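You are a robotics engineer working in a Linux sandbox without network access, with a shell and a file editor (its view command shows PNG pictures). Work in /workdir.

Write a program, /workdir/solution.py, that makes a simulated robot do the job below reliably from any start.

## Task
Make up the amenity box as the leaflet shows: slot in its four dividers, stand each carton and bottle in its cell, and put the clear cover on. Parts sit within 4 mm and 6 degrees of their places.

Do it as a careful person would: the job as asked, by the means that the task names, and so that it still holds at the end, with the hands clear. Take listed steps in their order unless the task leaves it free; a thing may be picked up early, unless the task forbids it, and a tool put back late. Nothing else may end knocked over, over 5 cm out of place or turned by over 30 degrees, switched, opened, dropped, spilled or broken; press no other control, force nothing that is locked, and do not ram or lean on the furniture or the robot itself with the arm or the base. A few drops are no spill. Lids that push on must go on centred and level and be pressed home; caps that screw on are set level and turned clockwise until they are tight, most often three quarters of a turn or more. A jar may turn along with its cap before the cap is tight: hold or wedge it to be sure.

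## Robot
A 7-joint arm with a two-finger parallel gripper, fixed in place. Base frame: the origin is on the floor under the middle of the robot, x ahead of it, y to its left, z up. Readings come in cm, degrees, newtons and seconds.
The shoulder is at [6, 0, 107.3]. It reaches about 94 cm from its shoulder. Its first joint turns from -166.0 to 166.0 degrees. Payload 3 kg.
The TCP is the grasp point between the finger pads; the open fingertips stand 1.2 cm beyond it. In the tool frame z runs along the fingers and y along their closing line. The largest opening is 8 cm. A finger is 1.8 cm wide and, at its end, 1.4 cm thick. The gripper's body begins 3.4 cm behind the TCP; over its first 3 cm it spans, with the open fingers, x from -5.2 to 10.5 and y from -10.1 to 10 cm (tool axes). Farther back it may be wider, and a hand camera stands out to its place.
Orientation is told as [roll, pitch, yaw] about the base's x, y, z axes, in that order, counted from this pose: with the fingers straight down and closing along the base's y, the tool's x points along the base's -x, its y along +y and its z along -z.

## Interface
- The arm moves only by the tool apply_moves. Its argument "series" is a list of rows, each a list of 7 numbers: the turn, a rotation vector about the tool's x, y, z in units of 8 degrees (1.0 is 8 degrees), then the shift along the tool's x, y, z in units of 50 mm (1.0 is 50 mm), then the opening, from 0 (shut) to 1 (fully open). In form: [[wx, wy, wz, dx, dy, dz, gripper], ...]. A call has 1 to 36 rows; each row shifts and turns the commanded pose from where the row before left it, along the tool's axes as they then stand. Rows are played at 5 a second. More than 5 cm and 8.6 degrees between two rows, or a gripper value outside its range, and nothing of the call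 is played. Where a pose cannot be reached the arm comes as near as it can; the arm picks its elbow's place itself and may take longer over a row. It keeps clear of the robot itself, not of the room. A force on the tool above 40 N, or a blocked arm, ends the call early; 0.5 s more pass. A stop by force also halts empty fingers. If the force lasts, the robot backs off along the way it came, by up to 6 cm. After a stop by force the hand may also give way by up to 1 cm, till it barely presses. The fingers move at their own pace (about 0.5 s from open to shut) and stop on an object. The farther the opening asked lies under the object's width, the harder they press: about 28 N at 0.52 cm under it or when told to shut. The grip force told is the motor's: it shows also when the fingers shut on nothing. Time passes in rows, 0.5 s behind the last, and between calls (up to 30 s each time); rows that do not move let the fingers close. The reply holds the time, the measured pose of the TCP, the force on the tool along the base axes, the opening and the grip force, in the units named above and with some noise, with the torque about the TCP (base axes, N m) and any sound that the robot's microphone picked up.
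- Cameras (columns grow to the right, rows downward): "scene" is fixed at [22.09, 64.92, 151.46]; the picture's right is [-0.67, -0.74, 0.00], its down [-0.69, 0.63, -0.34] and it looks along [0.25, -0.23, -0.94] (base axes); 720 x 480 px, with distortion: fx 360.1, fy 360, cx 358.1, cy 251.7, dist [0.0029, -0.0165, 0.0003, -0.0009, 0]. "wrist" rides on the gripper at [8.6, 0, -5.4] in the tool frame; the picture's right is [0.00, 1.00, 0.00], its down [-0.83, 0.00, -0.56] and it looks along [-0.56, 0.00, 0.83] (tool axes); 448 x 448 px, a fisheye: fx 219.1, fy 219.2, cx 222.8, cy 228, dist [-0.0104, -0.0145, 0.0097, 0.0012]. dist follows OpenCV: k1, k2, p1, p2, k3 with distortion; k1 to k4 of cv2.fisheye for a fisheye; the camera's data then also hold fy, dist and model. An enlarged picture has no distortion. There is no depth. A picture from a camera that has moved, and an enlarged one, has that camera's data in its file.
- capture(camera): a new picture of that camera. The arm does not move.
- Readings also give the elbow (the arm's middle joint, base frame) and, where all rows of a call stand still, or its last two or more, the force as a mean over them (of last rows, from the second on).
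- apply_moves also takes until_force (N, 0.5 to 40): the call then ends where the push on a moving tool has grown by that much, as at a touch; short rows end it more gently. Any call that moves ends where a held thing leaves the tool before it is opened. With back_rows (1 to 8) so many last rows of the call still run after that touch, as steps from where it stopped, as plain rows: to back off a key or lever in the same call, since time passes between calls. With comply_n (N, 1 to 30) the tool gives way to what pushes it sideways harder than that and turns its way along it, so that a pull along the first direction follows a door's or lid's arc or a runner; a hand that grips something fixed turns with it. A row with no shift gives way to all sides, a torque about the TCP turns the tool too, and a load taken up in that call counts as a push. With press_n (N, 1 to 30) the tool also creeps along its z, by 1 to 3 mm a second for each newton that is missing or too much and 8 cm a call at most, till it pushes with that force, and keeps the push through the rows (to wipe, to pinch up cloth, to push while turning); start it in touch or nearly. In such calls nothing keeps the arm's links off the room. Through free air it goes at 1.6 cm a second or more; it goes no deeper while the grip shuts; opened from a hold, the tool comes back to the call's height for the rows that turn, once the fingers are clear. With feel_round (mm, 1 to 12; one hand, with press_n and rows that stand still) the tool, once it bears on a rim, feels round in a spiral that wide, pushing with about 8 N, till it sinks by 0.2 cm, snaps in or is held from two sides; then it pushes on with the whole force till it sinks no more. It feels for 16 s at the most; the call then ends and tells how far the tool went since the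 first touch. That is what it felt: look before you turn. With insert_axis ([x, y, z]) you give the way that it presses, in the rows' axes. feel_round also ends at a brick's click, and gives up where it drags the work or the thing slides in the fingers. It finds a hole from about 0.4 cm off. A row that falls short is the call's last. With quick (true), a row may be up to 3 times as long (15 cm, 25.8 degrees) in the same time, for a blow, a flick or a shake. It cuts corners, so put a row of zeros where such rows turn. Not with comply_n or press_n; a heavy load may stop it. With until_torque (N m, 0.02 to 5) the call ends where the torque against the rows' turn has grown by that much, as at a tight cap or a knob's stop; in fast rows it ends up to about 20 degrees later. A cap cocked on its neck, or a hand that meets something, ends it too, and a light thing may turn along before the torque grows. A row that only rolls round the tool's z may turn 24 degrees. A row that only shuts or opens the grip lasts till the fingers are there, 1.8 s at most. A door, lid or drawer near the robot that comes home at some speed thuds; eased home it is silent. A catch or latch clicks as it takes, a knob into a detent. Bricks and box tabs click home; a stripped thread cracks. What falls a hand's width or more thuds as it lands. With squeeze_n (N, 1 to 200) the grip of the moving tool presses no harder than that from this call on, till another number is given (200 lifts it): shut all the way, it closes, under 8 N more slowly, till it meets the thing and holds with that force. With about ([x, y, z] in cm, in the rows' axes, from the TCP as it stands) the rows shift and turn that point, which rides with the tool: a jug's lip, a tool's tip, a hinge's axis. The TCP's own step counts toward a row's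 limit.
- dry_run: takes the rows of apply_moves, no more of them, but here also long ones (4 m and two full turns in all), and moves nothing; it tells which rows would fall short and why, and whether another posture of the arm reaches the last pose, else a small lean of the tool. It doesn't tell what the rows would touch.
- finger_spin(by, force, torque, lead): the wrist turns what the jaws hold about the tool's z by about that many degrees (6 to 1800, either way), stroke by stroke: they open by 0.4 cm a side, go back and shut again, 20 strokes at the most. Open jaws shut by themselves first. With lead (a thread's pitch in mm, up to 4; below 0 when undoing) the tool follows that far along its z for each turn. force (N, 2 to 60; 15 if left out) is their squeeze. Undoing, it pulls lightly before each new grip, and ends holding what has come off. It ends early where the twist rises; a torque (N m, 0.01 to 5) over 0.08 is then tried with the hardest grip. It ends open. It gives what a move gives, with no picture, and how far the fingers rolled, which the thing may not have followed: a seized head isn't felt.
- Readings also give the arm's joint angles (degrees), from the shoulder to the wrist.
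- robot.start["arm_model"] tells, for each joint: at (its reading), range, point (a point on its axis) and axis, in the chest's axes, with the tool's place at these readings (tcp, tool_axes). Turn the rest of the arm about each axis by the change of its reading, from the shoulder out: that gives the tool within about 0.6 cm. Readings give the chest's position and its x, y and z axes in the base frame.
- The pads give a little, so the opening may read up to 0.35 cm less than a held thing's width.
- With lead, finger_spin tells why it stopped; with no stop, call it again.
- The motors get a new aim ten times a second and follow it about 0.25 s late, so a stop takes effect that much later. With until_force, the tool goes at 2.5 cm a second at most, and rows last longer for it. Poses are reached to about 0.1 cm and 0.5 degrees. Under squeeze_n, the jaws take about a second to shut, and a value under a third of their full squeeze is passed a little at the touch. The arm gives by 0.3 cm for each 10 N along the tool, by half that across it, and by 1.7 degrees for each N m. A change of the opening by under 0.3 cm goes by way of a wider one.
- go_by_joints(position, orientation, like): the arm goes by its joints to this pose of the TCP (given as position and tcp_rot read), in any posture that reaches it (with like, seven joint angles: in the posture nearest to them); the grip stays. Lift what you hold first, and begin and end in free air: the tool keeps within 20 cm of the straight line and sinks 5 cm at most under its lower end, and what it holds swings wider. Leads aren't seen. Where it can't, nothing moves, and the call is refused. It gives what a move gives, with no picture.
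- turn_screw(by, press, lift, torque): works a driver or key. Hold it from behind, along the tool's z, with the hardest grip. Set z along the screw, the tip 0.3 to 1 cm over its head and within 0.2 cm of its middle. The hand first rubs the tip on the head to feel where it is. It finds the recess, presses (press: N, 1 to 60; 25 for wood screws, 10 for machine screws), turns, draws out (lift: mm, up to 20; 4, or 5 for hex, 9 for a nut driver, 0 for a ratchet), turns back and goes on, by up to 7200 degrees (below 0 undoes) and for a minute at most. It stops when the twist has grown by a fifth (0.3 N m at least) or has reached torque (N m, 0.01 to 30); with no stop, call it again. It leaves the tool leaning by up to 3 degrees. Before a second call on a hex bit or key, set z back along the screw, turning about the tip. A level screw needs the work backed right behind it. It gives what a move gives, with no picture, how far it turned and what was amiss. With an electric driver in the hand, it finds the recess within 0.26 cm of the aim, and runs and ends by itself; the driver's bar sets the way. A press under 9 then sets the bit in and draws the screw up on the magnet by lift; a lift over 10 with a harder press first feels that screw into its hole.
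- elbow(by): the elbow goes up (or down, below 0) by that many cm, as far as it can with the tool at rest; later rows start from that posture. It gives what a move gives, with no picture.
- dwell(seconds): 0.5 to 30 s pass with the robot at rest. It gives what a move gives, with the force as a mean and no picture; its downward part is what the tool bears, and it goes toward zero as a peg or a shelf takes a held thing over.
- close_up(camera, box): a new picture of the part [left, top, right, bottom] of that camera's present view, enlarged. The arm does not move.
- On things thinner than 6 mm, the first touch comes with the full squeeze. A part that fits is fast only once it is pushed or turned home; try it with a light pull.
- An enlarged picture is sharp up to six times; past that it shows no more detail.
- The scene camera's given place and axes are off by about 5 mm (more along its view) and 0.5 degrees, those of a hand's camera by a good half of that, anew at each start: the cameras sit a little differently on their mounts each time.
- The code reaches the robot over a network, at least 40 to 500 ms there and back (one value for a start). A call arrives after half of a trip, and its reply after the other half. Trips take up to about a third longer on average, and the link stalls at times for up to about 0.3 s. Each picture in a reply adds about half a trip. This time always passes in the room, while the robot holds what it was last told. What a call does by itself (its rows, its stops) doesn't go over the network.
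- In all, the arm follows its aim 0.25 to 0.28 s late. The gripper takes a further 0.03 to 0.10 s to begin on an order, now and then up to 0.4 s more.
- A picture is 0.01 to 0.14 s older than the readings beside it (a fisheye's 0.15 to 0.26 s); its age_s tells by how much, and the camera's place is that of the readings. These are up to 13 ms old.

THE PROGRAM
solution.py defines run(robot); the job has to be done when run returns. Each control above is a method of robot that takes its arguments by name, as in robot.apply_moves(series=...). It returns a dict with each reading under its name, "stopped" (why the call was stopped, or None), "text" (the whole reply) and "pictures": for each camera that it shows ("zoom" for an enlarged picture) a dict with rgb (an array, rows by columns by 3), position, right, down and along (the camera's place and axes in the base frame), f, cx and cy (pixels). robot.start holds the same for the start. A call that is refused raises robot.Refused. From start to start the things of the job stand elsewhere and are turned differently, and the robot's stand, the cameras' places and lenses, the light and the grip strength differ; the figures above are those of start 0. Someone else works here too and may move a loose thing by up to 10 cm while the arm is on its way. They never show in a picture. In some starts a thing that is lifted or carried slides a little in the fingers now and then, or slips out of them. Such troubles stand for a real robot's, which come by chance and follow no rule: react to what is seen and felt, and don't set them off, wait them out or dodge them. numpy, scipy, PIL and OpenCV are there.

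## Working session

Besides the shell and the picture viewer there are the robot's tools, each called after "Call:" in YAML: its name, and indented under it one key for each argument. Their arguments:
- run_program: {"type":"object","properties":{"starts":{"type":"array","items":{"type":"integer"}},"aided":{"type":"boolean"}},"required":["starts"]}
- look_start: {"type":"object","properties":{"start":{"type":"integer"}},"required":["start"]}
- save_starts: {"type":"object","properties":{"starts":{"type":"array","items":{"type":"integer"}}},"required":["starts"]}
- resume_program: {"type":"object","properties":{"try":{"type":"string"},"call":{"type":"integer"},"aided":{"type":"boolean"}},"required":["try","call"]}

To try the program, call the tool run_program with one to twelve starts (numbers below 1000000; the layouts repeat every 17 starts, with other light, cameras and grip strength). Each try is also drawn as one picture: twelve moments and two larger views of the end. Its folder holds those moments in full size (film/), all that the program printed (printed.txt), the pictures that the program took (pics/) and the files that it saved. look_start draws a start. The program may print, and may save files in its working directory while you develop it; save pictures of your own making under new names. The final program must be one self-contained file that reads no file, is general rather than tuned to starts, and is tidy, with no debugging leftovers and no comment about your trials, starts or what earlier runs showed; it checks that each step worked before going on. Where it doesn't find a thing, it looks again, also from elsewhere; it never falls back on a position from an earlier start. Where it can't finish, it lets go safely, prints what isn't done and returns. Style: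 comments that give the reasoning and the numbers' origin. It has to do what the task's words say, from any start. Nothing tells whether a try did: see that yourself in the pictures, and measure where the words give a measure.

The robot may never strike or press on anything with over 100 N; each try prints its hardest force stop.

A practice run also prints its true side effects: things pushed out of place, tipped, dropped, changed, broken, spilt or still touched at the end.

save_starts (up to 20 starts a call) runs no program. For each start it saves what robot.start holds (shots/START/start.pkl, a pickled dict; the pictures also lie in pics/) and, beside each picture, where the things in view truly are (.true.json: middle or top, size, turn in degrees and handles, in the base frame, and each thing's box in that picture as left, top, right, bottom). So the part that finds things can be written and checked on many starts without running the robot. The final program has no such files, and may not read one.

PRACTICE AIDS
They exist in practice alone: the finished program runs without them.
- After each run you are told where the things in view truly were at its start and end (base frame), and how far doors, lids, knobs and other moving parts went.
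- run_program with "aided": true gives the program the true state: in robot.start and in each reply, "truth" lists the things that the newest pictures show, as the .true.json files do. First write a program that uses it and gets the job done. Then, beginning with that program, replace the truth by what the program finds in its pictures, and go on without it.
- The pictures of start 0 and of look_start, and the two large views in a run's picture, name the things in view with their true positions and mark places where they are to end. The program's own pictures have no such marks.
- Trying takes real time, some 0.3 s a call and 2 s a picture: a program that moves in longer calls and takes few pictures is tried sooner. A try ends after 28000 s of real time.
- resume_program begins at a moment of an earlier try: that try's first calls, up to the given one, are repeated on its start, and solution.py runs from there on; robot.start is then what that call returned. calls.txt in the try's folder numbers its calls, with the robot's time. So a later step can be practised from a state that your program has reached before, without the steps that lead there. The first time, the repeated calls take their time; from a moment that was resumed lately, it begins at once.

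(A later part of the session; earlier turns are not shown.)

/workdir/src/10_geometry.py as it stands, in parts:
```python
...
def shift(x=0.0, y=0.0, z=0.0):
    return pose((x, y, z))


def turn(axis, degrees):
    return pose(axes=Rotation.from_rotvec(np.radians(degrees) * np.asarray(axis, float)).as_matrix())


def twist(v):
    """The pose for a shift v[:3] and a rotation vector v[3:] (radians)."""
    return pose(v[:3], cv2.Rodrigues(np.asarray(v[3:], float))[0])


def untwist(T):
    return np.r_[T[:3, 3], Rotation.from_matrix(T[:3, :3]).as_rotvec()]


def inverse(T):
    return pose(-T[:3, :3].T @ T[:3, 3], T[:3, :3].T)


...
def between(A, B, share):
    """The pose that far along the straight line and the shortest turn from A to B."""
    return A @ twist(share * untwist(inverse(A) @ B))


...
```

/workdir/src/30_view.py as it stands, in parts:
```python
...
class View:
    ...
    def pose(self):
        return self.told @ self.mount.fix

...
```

View /workdir/dev/a.png

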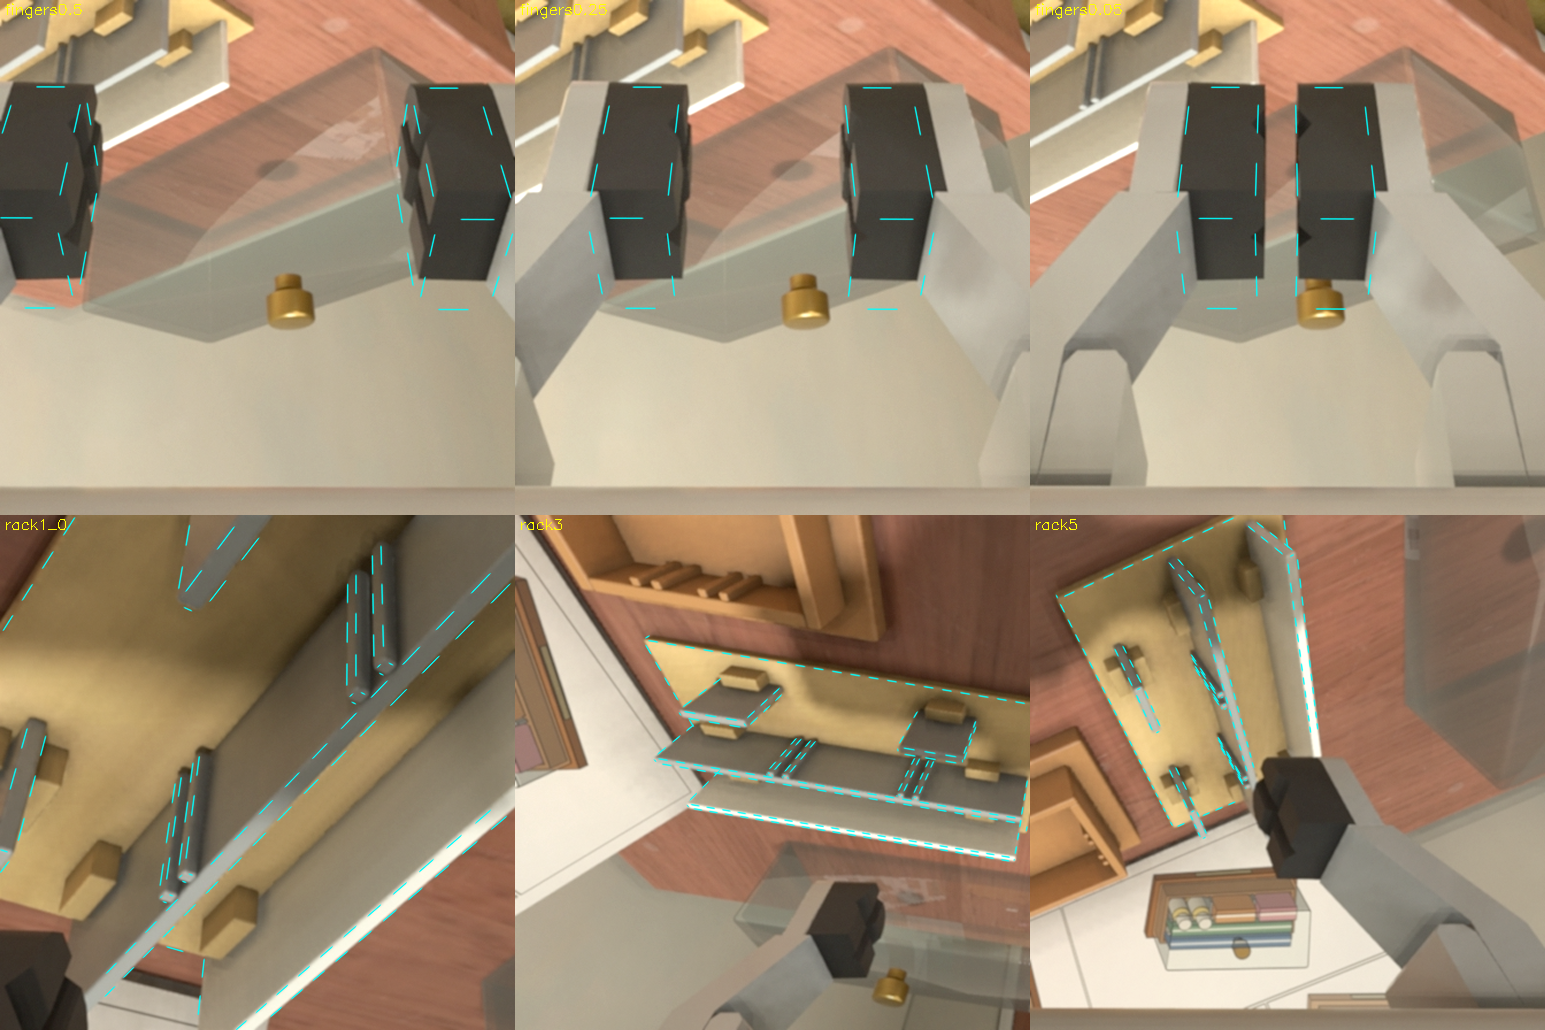

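```bash
cd /workdir/src; cat > 40_arm.py <<'E'
# ----------------------------------------------------------------------------------------------
# The arm.
# ----------------------------------------------------------------------------------------------

DOWN = np.diag([-1.0, 1.0, -1.0])  # the tool's axes at orientation [0, 0, 0]
FULL_OPENING = 8.0


class Trouble(Exception):
    """A step did not work out; the caller looks again and decides."""


def tool_pose(position, yaw, lean=None):
    """Fingers down, the camera looking toward the heading yaw; lean is a further turn in base axes."""
    T = turn(Z, yaw) @ pose(axes=DOWN)
    return pose(position, (T if lean is None else lean @ T)[:3, :3])


class Arm:
    def __init__(self, robot):
        self.robot = robot
        self.shoulder = np.array(robot.start["chest position"]) + robot.start["arm_model"]["point"][0]
        self.grip = robot.start["gripper_width"] / FULL_OPENING
        self.take(robot.start)

    def take(self, reply):
        self.reply = reply
        axes = Rotation.from_euler("xyz", reply["tcp_rot"], degrees=True).as_matrix() @ DOWN
        self.at = pose(reply["position"], axes)
        self.opening = reply["gripper_width"]
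        self.force = np.array(reply.get("mean force", reply["contact_force"]), float)
        return reply

    def rows(self, path, step, sweep):
        """Rows from the measured pose through the poses of path, by at most step cm and sweep degrees."""
        rows, last = [], self.at
        for goal in path:
            distance, degrees = gap(last, goal)
            n = max(1, int(np.ceil(max(distance / step, degrees / sweep))))
            stops = [between(last, goal, i / n) for i in range(n + 1)]
            for A, B in zip(stops, stops[1:]):
                v = untwist(inverse(A) @ B)
                rows.append([*(np.degrees(v[3:]) / 8).tolist(), *(v[:3] / 5).tolist(), self.grip])
            last = goal
        return rows

    def still(self, n):
        return [[0.0] * 6 + [self.grip]] * n

    def play(self, rows, **options):
        return self.take(self.robot.apply_moves(series=rows, **options))
E
cd /workdir; cat > dev/build.sh <<'E'
#!/bin/bash
# usage: build.sh [extra files appended after the sources]
cd /workdir
python3 - "$@" <<'P'
import sys,glob
parts=[open(f).read().strip('\n') for f in sorted(glob.glob('src/*.py'))+sys.argv[1:]]
open('solution.py','w').write('\n\n\n'.join(parts)+'\n')
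P
python3 -m py_compile solution.py
E
chmod +x dev/build.sh
cat > dev/m1.py <<'E'
def run(robot):
    np.set_printoptions(precision=2,suppress=True,linewidth=170)
    a=Arm(robot)
    T={t['name']:t for t in robot.start['truth']}
    b=T['amenity box']; B=shift(*b['centre'][:2],80)@turn(Z,b['yaw'])
    def err(G,tag=''):
        print(tag,(a.at[:3,3]-G[:3,3])*10,np.degrees(Rotation.from_matrix(a.at[:3,:3]@G[:3,:3].T).as_rotvec()),a.force,a.reply['clock'],a.reply['stopped'])
    a.play(a.rows([B@tool_pose((0,-5,20),0)],4,8))
    G=B@tool_pose((0,-1,12),0)
    a.play(a.rows([G],4,8)); err(G,'arrive')
    for i in range(3): a.take(robot.dwell(seconds=.5)); err(G,'dwell')
    for i in range(4): a.play(a.rows([G],4,8)); err(G,'fix')
    for i in range(2): a.take(robot.dwell(seconds=.5)); err(G,'dwell')
    for d in ((0,0,-.3),(0,0,-.3),(0,0,-1),(0,0,-2),(0,0,2),(.03,0,0),(0,.03,0),(-.03,0,0),(0,-.03,0)):
        G=shift(*d)@G; a.play(a.rows([G],.3,8)); err(G,str(d))
        a.play(a.rows([G],4,8)); err(G,'   fix')
    # touch the table with shut fingers
    a.grip=0.
    G=B@tool_pose((-5,-10,8),90); a.play(a.rows([G],4,8)+a.still(2)); err(G)
    G=B@tool_pose((-5,-10,2),90); a.play(a.rows([G],4,8)+a.still(2)); err(G)
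    for f,st in ((2,.1),(4,.3),(1,.05)):
        G=B@tool_pose((-5,-10,1.6),90); a.play(a.rows([G],4,8)+a.still(2)); err(G)
        r=a.play(a.rows([shift(z=-1.)@G],st,8),until_force=f); print(r['text'].replace('\n',' | ')[:420])
        a.take(robot.dwell(seconds=.5)); print(a.at[2,3],a.force)
    G=B@tool_pose((-5,-10,15),90); a.play(a.rows([G],4,8)); err(G)
    r=a.play(a.rows([B@tool_pose((-25,12,35),90)],4,8)); print({k:v for k,v in r.items() if k not in('text','truth')})
    r=robot.dry_run(series=[[0,0,0,.1,0,0,1]]); print(r['text'])
E
dev/build.sh dev/m1.py
```

```text
(no output)
```

Call:
run_program:
  starts: [4]
  aided: true

```text
start 4: the program crashed; ended at 0 s after 1 calls; force stops 0; side effects: none; picture: runs/006_start4/film.png
truly, at the start (base frame, cm): amenity box middle [53.2, 56.5, 81.7], turned -44.0 degrees; plain long divider middle [34.8, 71.8, 82.2], turned 41.0 degrees; grooved long divider middle [37.2, 69.0, 82.2], turned 41.0 degrees; short divider middle [35.7, 63.2, 82.2], turned 41.0 degrees; short divider middle [43.2, 69.8, 82.2], turned 41.0 degrees; dental kit carton middle [63.3, 45.6, 82.0], turned 45.0 degrees; dental kit carton middle [63.9, 37.4, 82.0], turned 34.0 degrees; shower cap carton middle [74.1, 31.1, 82.3], turned -7.0 degrees; sewing kit carton middle [79.9, 41.2, 82.3], turned -133.0 degrees; lotion bottle middle [63.8, 26.1, 82.9], turned 97.0 degrees; lotion bottle middle [85.0, 38.8, 82.9], turned 157.0 degrees; clear cover middle [35.4, 85.7, 84.4], turned 42.0 degrees
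truly, at the end (base frame, cm): amenity box middle [53.2, 56.5, 81.7], turned -44.0 degrees; plain long divider middle [34.8, 71.8, 82.2], turned 41.0 degrees; grooved long divider middle [37.2, 69.0, 82.2], turned 41.0 degrees; short divider middle [35.7, 63.2, 82.2], turned 41.0 degrees; short divider middle [43.2, 69.8, 82.2], turned 41.0 degrees; dental kit carton middle [63.3, 45.6, 82.0], turned 45.0 degrees; dental kit carton middle [63.9, 37.4, 82.0], turned 34.0 degrees; shower cap carton middle [74.1, 31.1, 82.3], turned -7.0 degrees; sewing kit carton middle [79.9, 41.2, 82.3], turned -133.0 degrees; lotion bottle middle [63.8, 26.1, 82.9], turned 97.0 degrees; lotion bottle middle [85.0, 38.8, 82.9], turned 157.0 degrees; clear cover middle [35.4, 85.7, 84.4], turned 42.0 degrees
Traceback (most recent call last):
  File "solution.py", line 418, in run
    a.play(a.rows([B@tool_pose((0,-5,20),0)],4,8))
    ~~~~~~^^^^^^^^^^^^^^^^^^^^^^^^^^^^^^^^^^^^^^^^
  File "solution.py", line 408, in play
    return self.take(self.robot.apply_moves(series=rows, **options))
                     ~~~~~~~~~~~~~~~~~~~~~~^^^^^^^^^^^^^^^^^^^^^^^^
Refused: 1.00125 is not a number from 0 to 1
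```

```bash
cd /workdir; d=$(ls -d runs/* | tail -1); head -24 $d/printed.txt | cut -c1-200
```

```text
Traceback (most recent call last):
  File "solution.py", line 418, in run
    a.play(a.rows([B@tool_pose((0,-5,20),0)],4,8))
    ~~~~~~^^^^^^^^^^^^^^^^^^^^^^^^^^^^^^^^^^^^^^^^
  File "solution.py", line 408, in play
    return self.take(self.robot.apply_moves(series=rows, **options))
                     ~~~~~~~~~~~~~~~~~~~~~~^^^^^^^^^^^^^^^^^^^^^^^^
Refused: 1.00125 is not a number from 0 to 1
```

```bash
cd /workdir; sed -i 's|self.grip = robot.start\["gripper_width"\] / FULL_OPENING|self.grip = float(np.clip(robot.start["gripper_width"] / FULL_OPENING, 0, 1))|' src/40_arm.py; dev/build.sh dev/m1.py
```

```text
(no output)
```

Call:
run_program:
  starts: [4]
  aided: true

```text
start 4: the program ran to its end; ended at 53 s after 43 calls; force stops 0; side effects: none; picture: runs/007_start4/film.png
truly, at the start (base frame, cm): amenity box middle [53.2, 56.5, 81.7], turned -44.0 degrees; plain long divider middle [34.8, 71.8, 82.2], turned 41.0 degrees; grooved long divider middle [37.2, 69.0, 82.2], turned 41.0 degrees; short divider middle [35.7, 63.2, 82.2], turned 41.0 degrees; short divider middle [43.2, 69.8, 82.2], turned 41.0 degrees; dental kit carton middle [63.3, 45.6, 82.0], turned 45.0 degrees; dental kit carton middle [63.9, 37.4, 82.0], turned 34.0 degrees; shower cap carton middle [74.1, 31.1, 82.3], turned -7.0 degrees; sewing kit carton middle [79.9, 41.2, 82.3], turned -133.0 degrees; lotion bottle middle [63.8, 26.1, 82.9], turned 97.0 degrees; lotion bottle middle [85.0, 38.8, 82.9], turned 157.0 degrees; clear cover middle [35.4, 85.7, 84.4], turned 42.0 degrees
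truly, at the end (base frame, cm): amenity box middle [53.2, 56.5, 81.7], turned -44.0 degrees; plain long divider middle [34.8, 71.8, 82.2], turned 41.0 degrees; grooved long divider middle [37.2, 69.0, 82.2], turned 41.0 degrees; short divider middle [35.7, 63.2, 82.2], turned 41.0 degrees; short divider middle [43.2, 69.8, 82.2], turned 41.0 degrees; dental kit carton middle [63.3, 45.6, 82.0], turned 45.0 degrees; dental kit carton middle [63.9, 37.4, 82.0], turned 34.0 degrees; shower cap carton middle [74.1, 31.1, 82.3], turned -7.0 degrees; sewing kit carton middle [79.9, 41.2, 82.3], turned -133.0 degrees; lotion bottle middle [63.8, 26.1, 82.9], turned 97.0 degrees; lotion bottle middle [85.0, 38.8, 82.9], turned 157.0 degrees; clear cover middle [35.4, 85.7, 84.4], turned 42.0 degrees; divider rack middle [37.1, 69.1, 80.8], turned -49.0 degrees; leaflet middle [64.8, 72.3, 94.3], turned -45.0 degrees
truly, parts that move: top amenity cupboard drawer slides from 0 (shut) to 308 (open) mm: 0 at the start, 0 to 0 on the way, 0 at the end; left amenity cupboard door turns from 0 (shut) to 108 (open) degrees: 0 at the start, 0 to 0 on the way, 0 at the end
 0.6 -0.1] 30.6 None
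   fix [-0.65 -0.21  0.1 ] [-0.07 -0.07  0.3 ] [-0.1  1.1  0.3] 31.4 None
 [-0.27  1.    0.6 ] [ 0.35  0.08 -0.5 ] [-0.16 -0.39 -0.14] 34.8 None
 [-0.67 -0.7  -0.3 ] [-0.07  0.21 -0.  ] [ 0.42  0.55 -0.52] 36.3 None
 [ 0.33  0.5  -0.2 ] [-0.07  0.21 -0.  ] [ 0.04 -0.15  0.26] 37.5 None
clock: 39.5 | position: [42.71, 52.84, 81.24] | tcp_rot: [0.1, 0.2, 45.9] | contact_force: [0.2, -0.7, 0.3] | torque: [0.0, 0.02, -0.01] | gripper_width: 0.01 | gripper_force: 27.3 | joint angles: [35.6, 39.6, 20.7, 104.7, -20.6, 39.6, 22.1] | elbow: [25.45, 17.85, 126.79] | joints allow a turn about the tool's z of: [140.0, -250.0] | chest position: [-0.01, 0.01, 107.3] | chest axes: [[1.0, 0.0, 0.0], [0.0, 1.0, 0.0
81.23 [0.02 0.03 0.24]
 [-0.77 -0.4  -0.2 ] [ 0.14 -0.14 -0.1 ] [-0.13 -0.3   0.15] 41.9 None
clock: 43.2 | position: [42.69, 52.78, 81.24] | tcp_rot: [-0.1, 0.0, 46.1] | contact_force: [-0.4, -0.1, -0.2] | torque: [0.0, -0.03, 0.01] | gripper_width: 0.01 | gripper_force: 27.4 | joint angles: [35.7, 39.5, 20.6, 105.0, -20.8, 39.3, 22.2] | elbow: [25.55, 17.89, 126.65] | joints allow a turn about the tool's z of: [140.0, -250.0] | chest position: [-0.01, 0.01, 107.3] | chest axes: [[1.0, 0.0, 0.0], [0.0, 1.0, 
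81.24 [-0.27  0.1  -0.07]
 [ 0.23 -0.2  -0.5 ] [-0.07 -0.07  0.1 ] [-0.06 -0.28  0.29] 45.5 None
clock: 48.0 | position: [42.58, 52.7, 81.22] | tcp_rot: [-0.1, 0.0, 46.1] | contact_force: [-1.0, -0.4, 0.2] | torque: [-0.03, 0.02, 0.02] | gripper_width: 0.01 | gripper_force: 27.1 | joint angles: [35.7, 39.4, 20.6, 105.2, -20.8, 39.2, 22.2] | elbow: [25.35, 17.39, 126.99] | joints allow a turn about the tool's z of: [140.0, -250.0] | chest position: [-0.01, 0.01, 107.3] | chest axes: [[1.0, 0.0, 0.0], [0.0, 1.0, 0
81.22 [ 0.05 -0.29 -0.05]
 [-0.17 -0.2   1.6 ] [ 0.   -0.14  0.1 ] [-0.1 -0.1  0.3] 50.7 None
{'stopped': None, 'clock': 52.6, 'position': [43.32, 68.64, 105.72], 'tcp_rot': [0.0, 0.0, 46.1], 'contact_force': [0.0, 0.0, 0.1], 'torque': [0.0, -0.04, 0.08], 'gripper_width': 0.01, 'gripper_force': 27.3, 'joint angles': [55.3, 60.7, 21.8, 27.2, -19.0, 93.8, 19.0], 'elbow': [21.28, 27.83, 115.95], 'out of reach, approached as far as the arm can': 'row 5 (row 5: the arm is stretched; short by 0.8 cm and 0.0 degrees)', "joints allow a turn about the tool's z of": [100.0, -230.0], 'chest position': [-0.02, 0.0, 107.3], 'chest axes': [[1.0, 0.0001, 0.0], [-0.0001, 1.0, 0.0001], [0.0, -0.0001, 1.0]], 'pictures': {}}
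every row is in reach
```

```bash
cd /workdir; d=$(ls -d runs/* | tail -1); head -26 $d/printed.txt | cut -c1-200
```

```text
arrive [-0.35  0.29  0.9 ] [ 0.01 -0.28  0.1 ] [0.6 0.7 0.1] 4.3 None
dwell [-0.45 -0.11  0.4 ] [ 0.08 -0.35  0.  ] [-0.05  0.23  0.  ] 5.4 None
dwell [-0.45 -0.11  0.4 ] [ 0.08 -0.35  0.1 ] [-0.18 -0.11 -0.09] 6.5 None
dwell [-0.45 -0.11  0.4 ] [ 0.08 -0.35  0.1 ] [-0.02  0.    0.14] 7.6 None
fix [-0.45 -0.11  0.4 ] [ 0.08 -0.35  0.  ] [0.3 0.1 0. ] 8.5 None
fix [ 0.75  0.09 -0.2 ] [-0.29  0.28  0.1 ] [ 0.7 -0.4 -0.3] 9.3 None
fix [-0.35  0.69  0.1 ] [ 0.21  0.07 -0.5 ] [ 0.8  0.6 -0.3] 10.1 None
fix [ 0.55 -0.61 -0.3 ] [0.21 0.07 0.1 ] [ 0.6 -0.3 -1.2] 11.0 None
dwell [ 0.35 -0.51 -0.3 ] [ 0.14  0.14 -0.  ] [-0.03 -0.12  0.22] 12.1 None
dwell [ 0.35 -0.51 -0.3 ] [ 0.14  0.14 -0.  ] [-0.15 -0.01  0.04] 13.2 None
(0, 0, -0.3) [-0.55  0.69 -0.8 ] [-0.49 -0.22 -0.  ] [ 0.3  0.7 -0.4] 14.0 None
   fix [ 0.95 -0.41  1.1 ] [0.21 0.07 0.1 ] [ 0.6 -0.3  0. ] 14.9 None
(0, 0, -0.3) [-1.15 -0.01 -0.9 ] [0.14 0.14 0.1 ] [-0.2 -0.4 -0.1] 15.9 None
   fix [-0.45 -0.31  0.4 ] [ 0.08 -0.35  0.  ] [ 0.1 -1.1  0.1] 16.7 None
(0, 0, -1) [0.95 0.49 0.2 ] [-0.29  0.28  0.1 ] [0.  0.3 0. ] 18.2 None
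   fix [-0.05  0.79 -0.6 ] [0.21 0.07 0.1 ] [-0.2 -0.3  0.2] 19.0 None
(0, 0, -2) [-0.45 -1.11 -0.3 ] [ 0.08 -0.35  0.1 ] [-0.4 -0.5  0.1] 21.0 None
   fix [-0.35 -0.01  0.  ] [-0.21  0.07 -0.3 ] [-1.3 -1.  -0.2] 21.9 None
(0, 0, 2) [-0.35  0.09  1.  ] [-0.07 -0.07  0.3 ] [-0.4  0.4 -0.6] 23.9 None
   fix [ 0.65  0.29 -0.4 ] [-0.14 -0.   -0.3 ] [0.2 0.5 1.1] 24.7 None
(0.03, 0, 0) [ 0.35  0.29 -0.4 ] [-0.07 -0.07 -0.2 ] [0.6 0.2 0.2] 25.6 None
   fix [-0.45 -0.51  0.7 ] [0.49 0.36 0.3 ] [-0.4 -1.5  0.2] 26.4 None
(0, 0.03, 0) [-0.05  0.69  0.2 ] [-0.07 -0.07  0.3 ] [-0.4 -0.4 -1.1] 27.2 None
   fix [ 0.35 -1.41 -0.3 ] [-0.07 -0.07 -0.2 ] [-0.3  0.2  0.2] 28.1 None
(-0.03, 0, 0) [-0.15  0.69  0.2 ] [-0.07 -0.07 -0.2 ] [-0.2 -0.1 -0.3] 28.9 None
   fix [-0.15  0.59  0.  ] [-0.07 -0.07 -0.2 ] [0.2 0.  0.3] 29.7 None
```

```bash
cd /workdir; cat > dev/m1.py <<'E'
def run(robot):
    np.set_printoptions(precision=2,suppress=True,linewidth=170)
    a=Arm(robot)
    T={t['name']:t for t in robot.start['truth']}
    b=T['amenity box']; B=shift(*b['centre'][:2],80)@turn(Z,b['yaw'])
    a.play(a.rows([B@tool_pose((0,-5,20),0)],4,8))
    G=B@tool_pose((0,-1,12),0)
    a.play(a.rows([G],4,8)+a.still(3))
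    S=a.at.copy(); C=np.eye(4)
    def go(steps,tag,still=0):
        nonlocal C
        rows=[]
        for v in steps:
            v=np.array(v,float); rows.append([*(v[3:]/8),*(v[:3]/50),1.0]); C=C@twist(np.r_[v[:3]/10,np.radians(v[3:])])
        a.play([[float(x) for x in r] for r in rows]+a.still(still))
        u=untwist(inverse(S@C)@a.at); c=untwist(C)
        print(tag,np.r_[c[:3]*10,np.degrees(c[3:])],'err',u[:3]*10,np.degrees(u[3:]),a.reply['joint angles'])
    for i in range(8): go([[0,.25,0,0,0,0]],'y+',1)
    for i in range(8): go([[0,-.25,0,0,0,0]],'y-',1)
    for i in range(5): go([[0,0,0,0,0,.15]],'rz+',1)
    for i in range(5): go([[0,0,0,0,0,-.15]],'rz-',1)
    for i in range(3): go([[0,0,-10,0,0,0]]+[[0,0,2.5,0,0,0]]*4,'updown')
    for i in range(3): go([[.2,.2,-10,0,0,.1]]+[[0,0,2.5,0,0,0]]*4,'updown shift')
    for i in range(6): go([[0,0,1,0,0,0]],'down1')
    for i in range(2): go([[0,0,-10,0,0,0]]+[[0,0,.5,0,0,0]]*20,'updown slow')
    for i in range(3): go([[3,3,-3,1,1,1],[-3,-3,3,-1,-1,-1]],'diag')
    for i in range(2): go([[0,0,0,0,0,0]],'none',3)
E
dev/build.sh dev/m1.py
```

```text
(no output)
```

Call:
run_program:
  starts: [4]
  aided: true

```text
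start 4: the program ran to its end; ended at 62 s after 47 calls; force stops 0; side effects: none; picture: runs/008_start4/film.png
truly, at the start (base frame, cm): amenity box middle [53.2, 56.5, 81.7], turned -44.0 degrees; plain long divider middle [34.8, 71.8, 82.2], turned 41.0 degrees; grooved long divider middle [37.2, 69.0, 82.2], turned 41.0 degrees; short divider middle [35.7, 63.2, 82.2], turned 41.0 degrees; short divider middle [43.2, 69.8, 82.2], turned 41.0 degrees; dental kit carton middle [63.3, 45.6, 82.0], turned 45.0 degrees; dental kit carton middle [63.9, 37.4, 82.0], turned 34.0 degrees; shower cap carton middle [74.1, 31.1, 82.3], turned -7.0 degrees; sewing kit carton middle [79.9, 41.2, 82.3], turned -133.0 degrees; lotion bottle middle [63.8, 26.1, 82.9], turned 97.0 degrees; lotion bottle middle [85.0, 38.8, 82.9], turned 157.0 degrees; clear cover middle [35.4, 85.7, 84.4], turned 42.0 degrees
truly, at the end (base frame, cm): amenity box middle [53.2, 56.5, 81.7], turned -44.0 degrees; plain long divider middle [34.8, 71.8, 82.2], turned 41.0 degrees; grooved long divider middle [37.2, 69.0, 82.2], turned 41.0 degrees; short divider middle [35.7, 63.2, 82.2], turned 41.0 degrees; short divider middle [43.2, 69.8, 82.2], turned 41.0 degrees; dental kit carton middle [63.3, 45.6, 82.0], turned 45.0 degrees; dental kit carton middle [63.9, 37.4, 82.0], turned 34.0 degrees; shower cap carton middle [74.1, 31.1, 82.3], turned -7.0 degrees; sewing kit carton middle [79.9, 41.2, 82.3], turned -133.0 degrees; lotion bottle middle [63.8, 26.1, 82.9], turned 97.0 degrees; lotion bottle middle [85.0, 38.8, 82.9], turned 157.0 degrees; clear cover middle [35.4, 85.7, 84.4], turned 42.0 degrees; leaflet middle [64.8, 72.3, 94.3], turned -45.0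 degrees; divider rack middle [37.1, 69.1, 80.8], turned -49.0 degrees; top amenity cupboard drawer middle [71.0, 35.6, 63.0], slid to 0.0 (shut 0.0, open 30.8)
truly, parts that move: top amenity cupboard drawer slides from 0 (shut) to 308 (open) mm: 0 at the start, 0 to 0 on the way, 0 at the end
rr [1.13 0.72 1.1 ] [ 0.  -0.   0.2] [45.2, 40.7, 6.7, 81.4, -5.4, 57.9, 97.6]
rz- [0.   0.   0.   0.   0.   0.15] err [1.12 0.72 1.1 ] [ 0.   -0.    0.35] [45.2, 40.7, 6.7, 81.4, -5.4, 57.9, 97.6]
rz- [0. 0. 0. 0. 0. 0.] err [1.12 0.72 1.1 ] [-0.   0.  -0.1] [45.2, 40.8, 6.8, 81.4, -5.5, 57.9, 97.2]
updown [0. 0. 0. 0. 0. 0.] err [-0.08  0.77  0.9 ] [-0.   0.  -0.1] [45.1, 40.8, 6.7, 81.2, -5.5, 58.0, 97.1]
updown [0. 0. 0. 0. 0. 0.] err [0.49 0.64 1.  ] [-0.   0.  -0.1] [45.2, 40.8, 6.7, 81.3, -5.4, 58.0, 97.1]
updown [0. 0. 0. 0. 0. 0.] err [0.63 0.36 0.9 ] [ 0.  0. -0.] [45.2, 40.7, 6.7, 81.5, -5.4, 57.9, 97.1]
updown shift [0.2 0.2 0.  0.  0.  0.1] err [0.71 0.45 1.  ] [ 0.   0.  -0.1] [45.3, 40.7, 6.6, 81.4, -5.4, 57.9, 97.1]
updown shift [0.4 0.4 0.  0.  0.  0.2] err [0.58 0.32 0.7 ] [-0.  -0.  -0.2] [45.3, 40.7, 6.6, 81.3, -5.3, 58.0, 97.1]
updown shift [0.6 0.6 0.  0.  0.  0.3] err [0.24 0.12 0.2 ] [ 0.  -0.   0.1] [45.4, 40.7, 6.5, 81.2, -5.3, 58.1, 97.5]
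down1 [0.6 0.6 1.  0.  0.  0.3] err [0.31 0.18 0.4 ] [ 0.  -0.   0.2] [45.4, 40.8, 6.5, 81.3, -5.3, 57.9, 97.5]
down1 [0.6 0.6 2.  0.  0.  0.3] err [0.32 0.04 0.  ] [ 0.  -0.   0.2] [45.4, 40.9, 6.5, 81.3, -5.3, 57.8, 97.5]
down1 [0.6 0.6 3.  0.  0.  0.3] err [0.32 0.17 0.3 ] [ 0.  -0.   0.1] [45.4, 40.9, 6.4, 81.3, -5.3, 57.7, 97.5]
down1 [0.6 0.6 4.  0.  0.  0.3] err [0.25 0.24 0.4 ] [ 0.  -0.   0.2] [45.4, 41.0, 6.4, 81.4, -5.3, 57.6, 97.5]
down1 [0.6 0.6 5.  0.  0.  0.3] err [0.47 0.3  0.6 ] [ 0.  -0.   0.1] [45.4, 41.1, 6.4, 81.4, -5.3, 57.5, 97.6]
down1 [0.6 0.6 6.  0.  0.  0.3] err [0.33 0.16 0.5 ] [ 0.  -0.   0.1] [45.4, 41.2, 6.4, 81.4, -5.3, 57.4, 97.6]
updown slow [0.6 0.6 6.  0.  0.  0.3] err [ 0.26  0.23 -0.2 ] [ 0.  -0.   0.1] [45.5, 41.1, 6.4, 81.4, -5.3, 57.5, 97.5]
updown slow [0.6 0.6 6.  0.  0.  0.3] err [0.61 0.3  1.2 ] [ 0.  -0.   0.2] [45.5, 41.3, 6.3, 81.4, -5.2, 57.4, 97.5]
diag [0.71 0.5  6.   0.   0.   0.3 ] err [ 0.23 -0.16  0.6 ] [-0.1 -0.   0.2] [45.5, 41.0, 6.3, 81.7, -5.2, 57.2, 97.5]
diag [0.81 0.39 6.   0.   0.   0.3 ] err [0.61 0.58 0.4 ] [-0.1 -0.   0.2] [45.5, 41.2, 6.3, 81.5, -5.2, 57.3, 97.5]
diag [ 0.92  0.29  5.99  0.   -0.    0.3 ] err [ 0.22  0.83 -0.09] [-0.1 -0.1  0.2] [45.6, 41.1, 6.2, 81.5, -5.3, 57.2, 97.6]
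none [ 0.92  0.29  5.99  0.   -0.    0.3 ] err [0.22 0.54 0.61] [-0.1 -0.1  0.2] [45.6, 41.1, 6.2, 81.6, -5.2, 57.2, 97.6]
none [ 0.92  0.29  5.99  0.   -0.    0.3 ] err [0.22 0.54 0.61] [-0.1 -0.1  0.2] [45.6, 41.1, 6.2, 81.6, -5.2, 57.2, 97.6]
```

```bash
cd /workdir; d=$(ls -d runs/* | tail -1); head -34 $d/printed.txt | cut -c1-200
```

```text
y+ [0.   0.25 0.   0.   0.   0.  ] err [ 0.   -0.39 -0.  ] [0. 0. 0.] [45.1, 40.5, 6.8, 81.6, -5.5, 57.9, 97.1]
y+ [0.  0.5 0.  0.  0.  0. ] err [ 0.77  0.01 -0.2 ] [0. 0. 0.] [45.1, 40.7, 6.8, 81.3, -5.5, 58.1, 97.2]
y+ [0.   0.75 0.   0.   0.   0.  ] err [ 0.7  -0.17 -0.3 ] [0. 0. 0.] [45.1, 40.7, 6.8, 81.3, -5.5, 58.0, 97.2]
y+ [0. 1. 0. 0. 0. 0.] err [-0.16  0.12  1.11] [0. 0. 0.] [45.1, 40.9, 6.8, 81.2, -5.5, 58.0, 97.1]
y+ [0.   1.25 0.   0.   0.   0.  ] err [-0.09 -0.05  0.91] [0. 0. 0.] [45.1, 40.8, 6.8, 81.2, -5.5, 58.0, 97.1]
y+ [0.  1.5 0.  0.  0.  0. ] err [0.46 0.7  0.31] [0. 0. 0.] [45.1, 41.0, 6.8, 80.9, -5.5, 58.2, 97.1]
y+ [0.   1.75 0.   0.   0.   0.  ] err [0.46 0.31 0.21] [0. 0. 0.] [45.1, 41.0, 6.8, 80.9, -5.5, 58.2, 97.1]
y+ [0. 2. 0. 0. 0. 0.] err [0.39 0.13 0.21] [0. 0. 0.] [45.1, 41.0, 6.8, 80.9, -5.5, 58.2, 97.1]
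y- [0.   1.75 0.   0.   0.   0.  ] err [0.39 0.38 0.21] [0. 0. 0.] [45.1, 41.0, 6.8, 80.9, -5.5, 58.2, 97.1]
y- [0.  1.5 0.  0.  0.  0. ] err [0.46 0.56 0.21] [0. 0. 0.] [45.1, 41.0, 6.8, 80.9, -5.5, 58.2, 97.1]
y- [0.   1.25 0.   0.   0.   0.  ] err [0.39 0.88 0.21] [0. 0. 0.] [45.1, 41.0, 6.8, 80.9, -5.5, 58.2, 97.1]
y- [0. 1. 0. 0. 0. 0.] err [1.32 0.65 0.1 ] [0. 0. 0.] [45.2, 40.9, 6.8, 81.1, -5.5, 58.1, 97.2]
y- [0.   0.75 0.   0.   0.   0.  ] err [ 0.91 -0.1   0.2 ] [0. 0. 0.] [45.1, 40.7, 6.8, 81.4, -5.5, 58.0, 97.2]
y- [0.  0.5 0.  0.  0.  0. ] err [0.91 0.15 0.3 ] [0. 0. 0.] [45.1, 40.7, 6.8, 81.4, -5.5, 58.0, 97.2]
y- [0.   0.25 0.   0.   0.   0.  ] err [0.91 0.4  0.3 ] [0. 0. 0.] [45.1, 40.7, 6.8, 81.4, -5.5, 58.0, 97.2]
y- [0. 0. 0. 0. 0. 0.] err [0.91 0.65 0.3 ] [0. 0. 0.] [45.1, 40.7, 6.8, 81.4, -5.5, 58.0, 97.2]
rz+ [0.   0.   0.   0.   0.   0.15] err [0.91 0.65 0.3 ] [ 0.    0.   -0.15] [45.1, 40.7, 6.8, 81.4, -5.5, 58.0, 97.2]
rz+ [0.  0.  0.  0.  0.  0.3] err [1.05 0.65 0.3 ] [ 0.  -0.   0.2] [45.2, 40.7, 6.7, 81.4, -5.4, 58.0, 97.6]
rz+ [0.   0.   0.   0.   0.   0.45] err [1.13 0.71 1.3 ] [ 0.   -0.    0.05] [45.2, 40.8, 6.7, 81.4, -5.4, 57.9, 97.6]
rz+ [0.  0.  0.  0.  0.  0.6] err [1.13 0.71 1.1 ] [ 0.  -0.  -0.1] [45.2, 40.7, 6.7, 81.4, -5.4, 57.9, 97.6]
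rz+ [0.   0.   0.   0.   0.   0.75] err [1.13 0.71 1.1 ] [ 0.   -0.01  0.25] [45.3, 40.7, 6.6, 81.4, -5.4, 57.9, 98.1]
rz- [0.  0.  0.  0.  0.  0.6] err [1.13 0.71 1.1 ] [ 0.   -0.01  0.4 ] [45.3, 40.7, 6.6, 81.4, -5.4, 57.9, 98.1]
rz- [0.   0.   0.   0.   0.   0.45] err [1.13 0.71 1.1 ] [ 0.   -0.    0.05] [45.2, 40.7, 6.7, 81.4, -5.4, 57.9, 97.6]
rz- [0.  0.  0.  0.  0.  0.3] err [1.13 0.72 1.1 ] [ 0.  -0.   0.2] [45.2, 40.7, 6.7, 81.4, -5.4, 57.9, 97.6]
rz- [0.   0.   0.   0.   0.   0.15] err [1.12 0.72 1.1 ] [ 0.   -0.    0.35] [45.2, 40.7, 6.7, 81.4, -5.4, 57.9, 97.6]
rz- [0. 0. 0. 0. 0. 0.] err [1.12 0.72 1.1 ] [-0.   0.  -0.1] [45.2, 40.8, 6.8, 81.4, -5.5, 57.9, 97.2]
updown [0. 0. 0. 0. 0. 0.] err [-0.08  0.77  0.9 ] [-0.   0.  -0.1] [45.1, 40.8, 6.7, 81.2, -5.5, 58.0, 97.1]
updown [0. 0. 0. 0. 0. 0.] err [0.49 0.64 1.  ] [-0.   0.  -0.1] [45.2, 40.8, 6.7, 81.3, -5.4, 58.0, 97.1]
updown [0. 0. 0. 0. 0. 0.] err [0.63 0.36 0.9 ] [ 0.  0. -0.] [45.2, 40.7, 6.7, 81.5, -5.4, 57.9, 97.1]
updown shift [0.2 0.2 0.  0.  0.  0.1] err [0.71 0.45 1.  ] [ 0.   0.  -0.1] [45.3, 40.7, 6.6, 81.4, -5.4, 57.9, 97.1]
updown shift [0.4 0.4 0.  0.  0.  0.2] err [0.58 0.32 0.7 ] [-0.  -0.  -0.2] [45.3, 40.7, 6.6, 81.3, -5.3, 58.0, 97.1]
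updown shift [0.6 0.6 0.  0.  0.  0.3] err [0.24 0.12 0.2 ] [ 0.  -0.   0.1] [45.4, 40.7, 6.5, 81.2, -5.3, 58.1, 97.5]
down1 [0.6 0.6 1.  0.  0.  0.3] err [0.31 0.18 0.4 ] [ 0.  -0.   0.2] [45.4, 40.8, 6.5, 81.3, -5.3, 57.9, 97.5]
down1 [0.6 0.6 2.  0.  0.  0.3] err [0.32 0.04 0.  ] [ 0.  -0.   0.2] [45.4, 40.9, 6.5, 81.3, -5.3, 57.8, 97.5]
```

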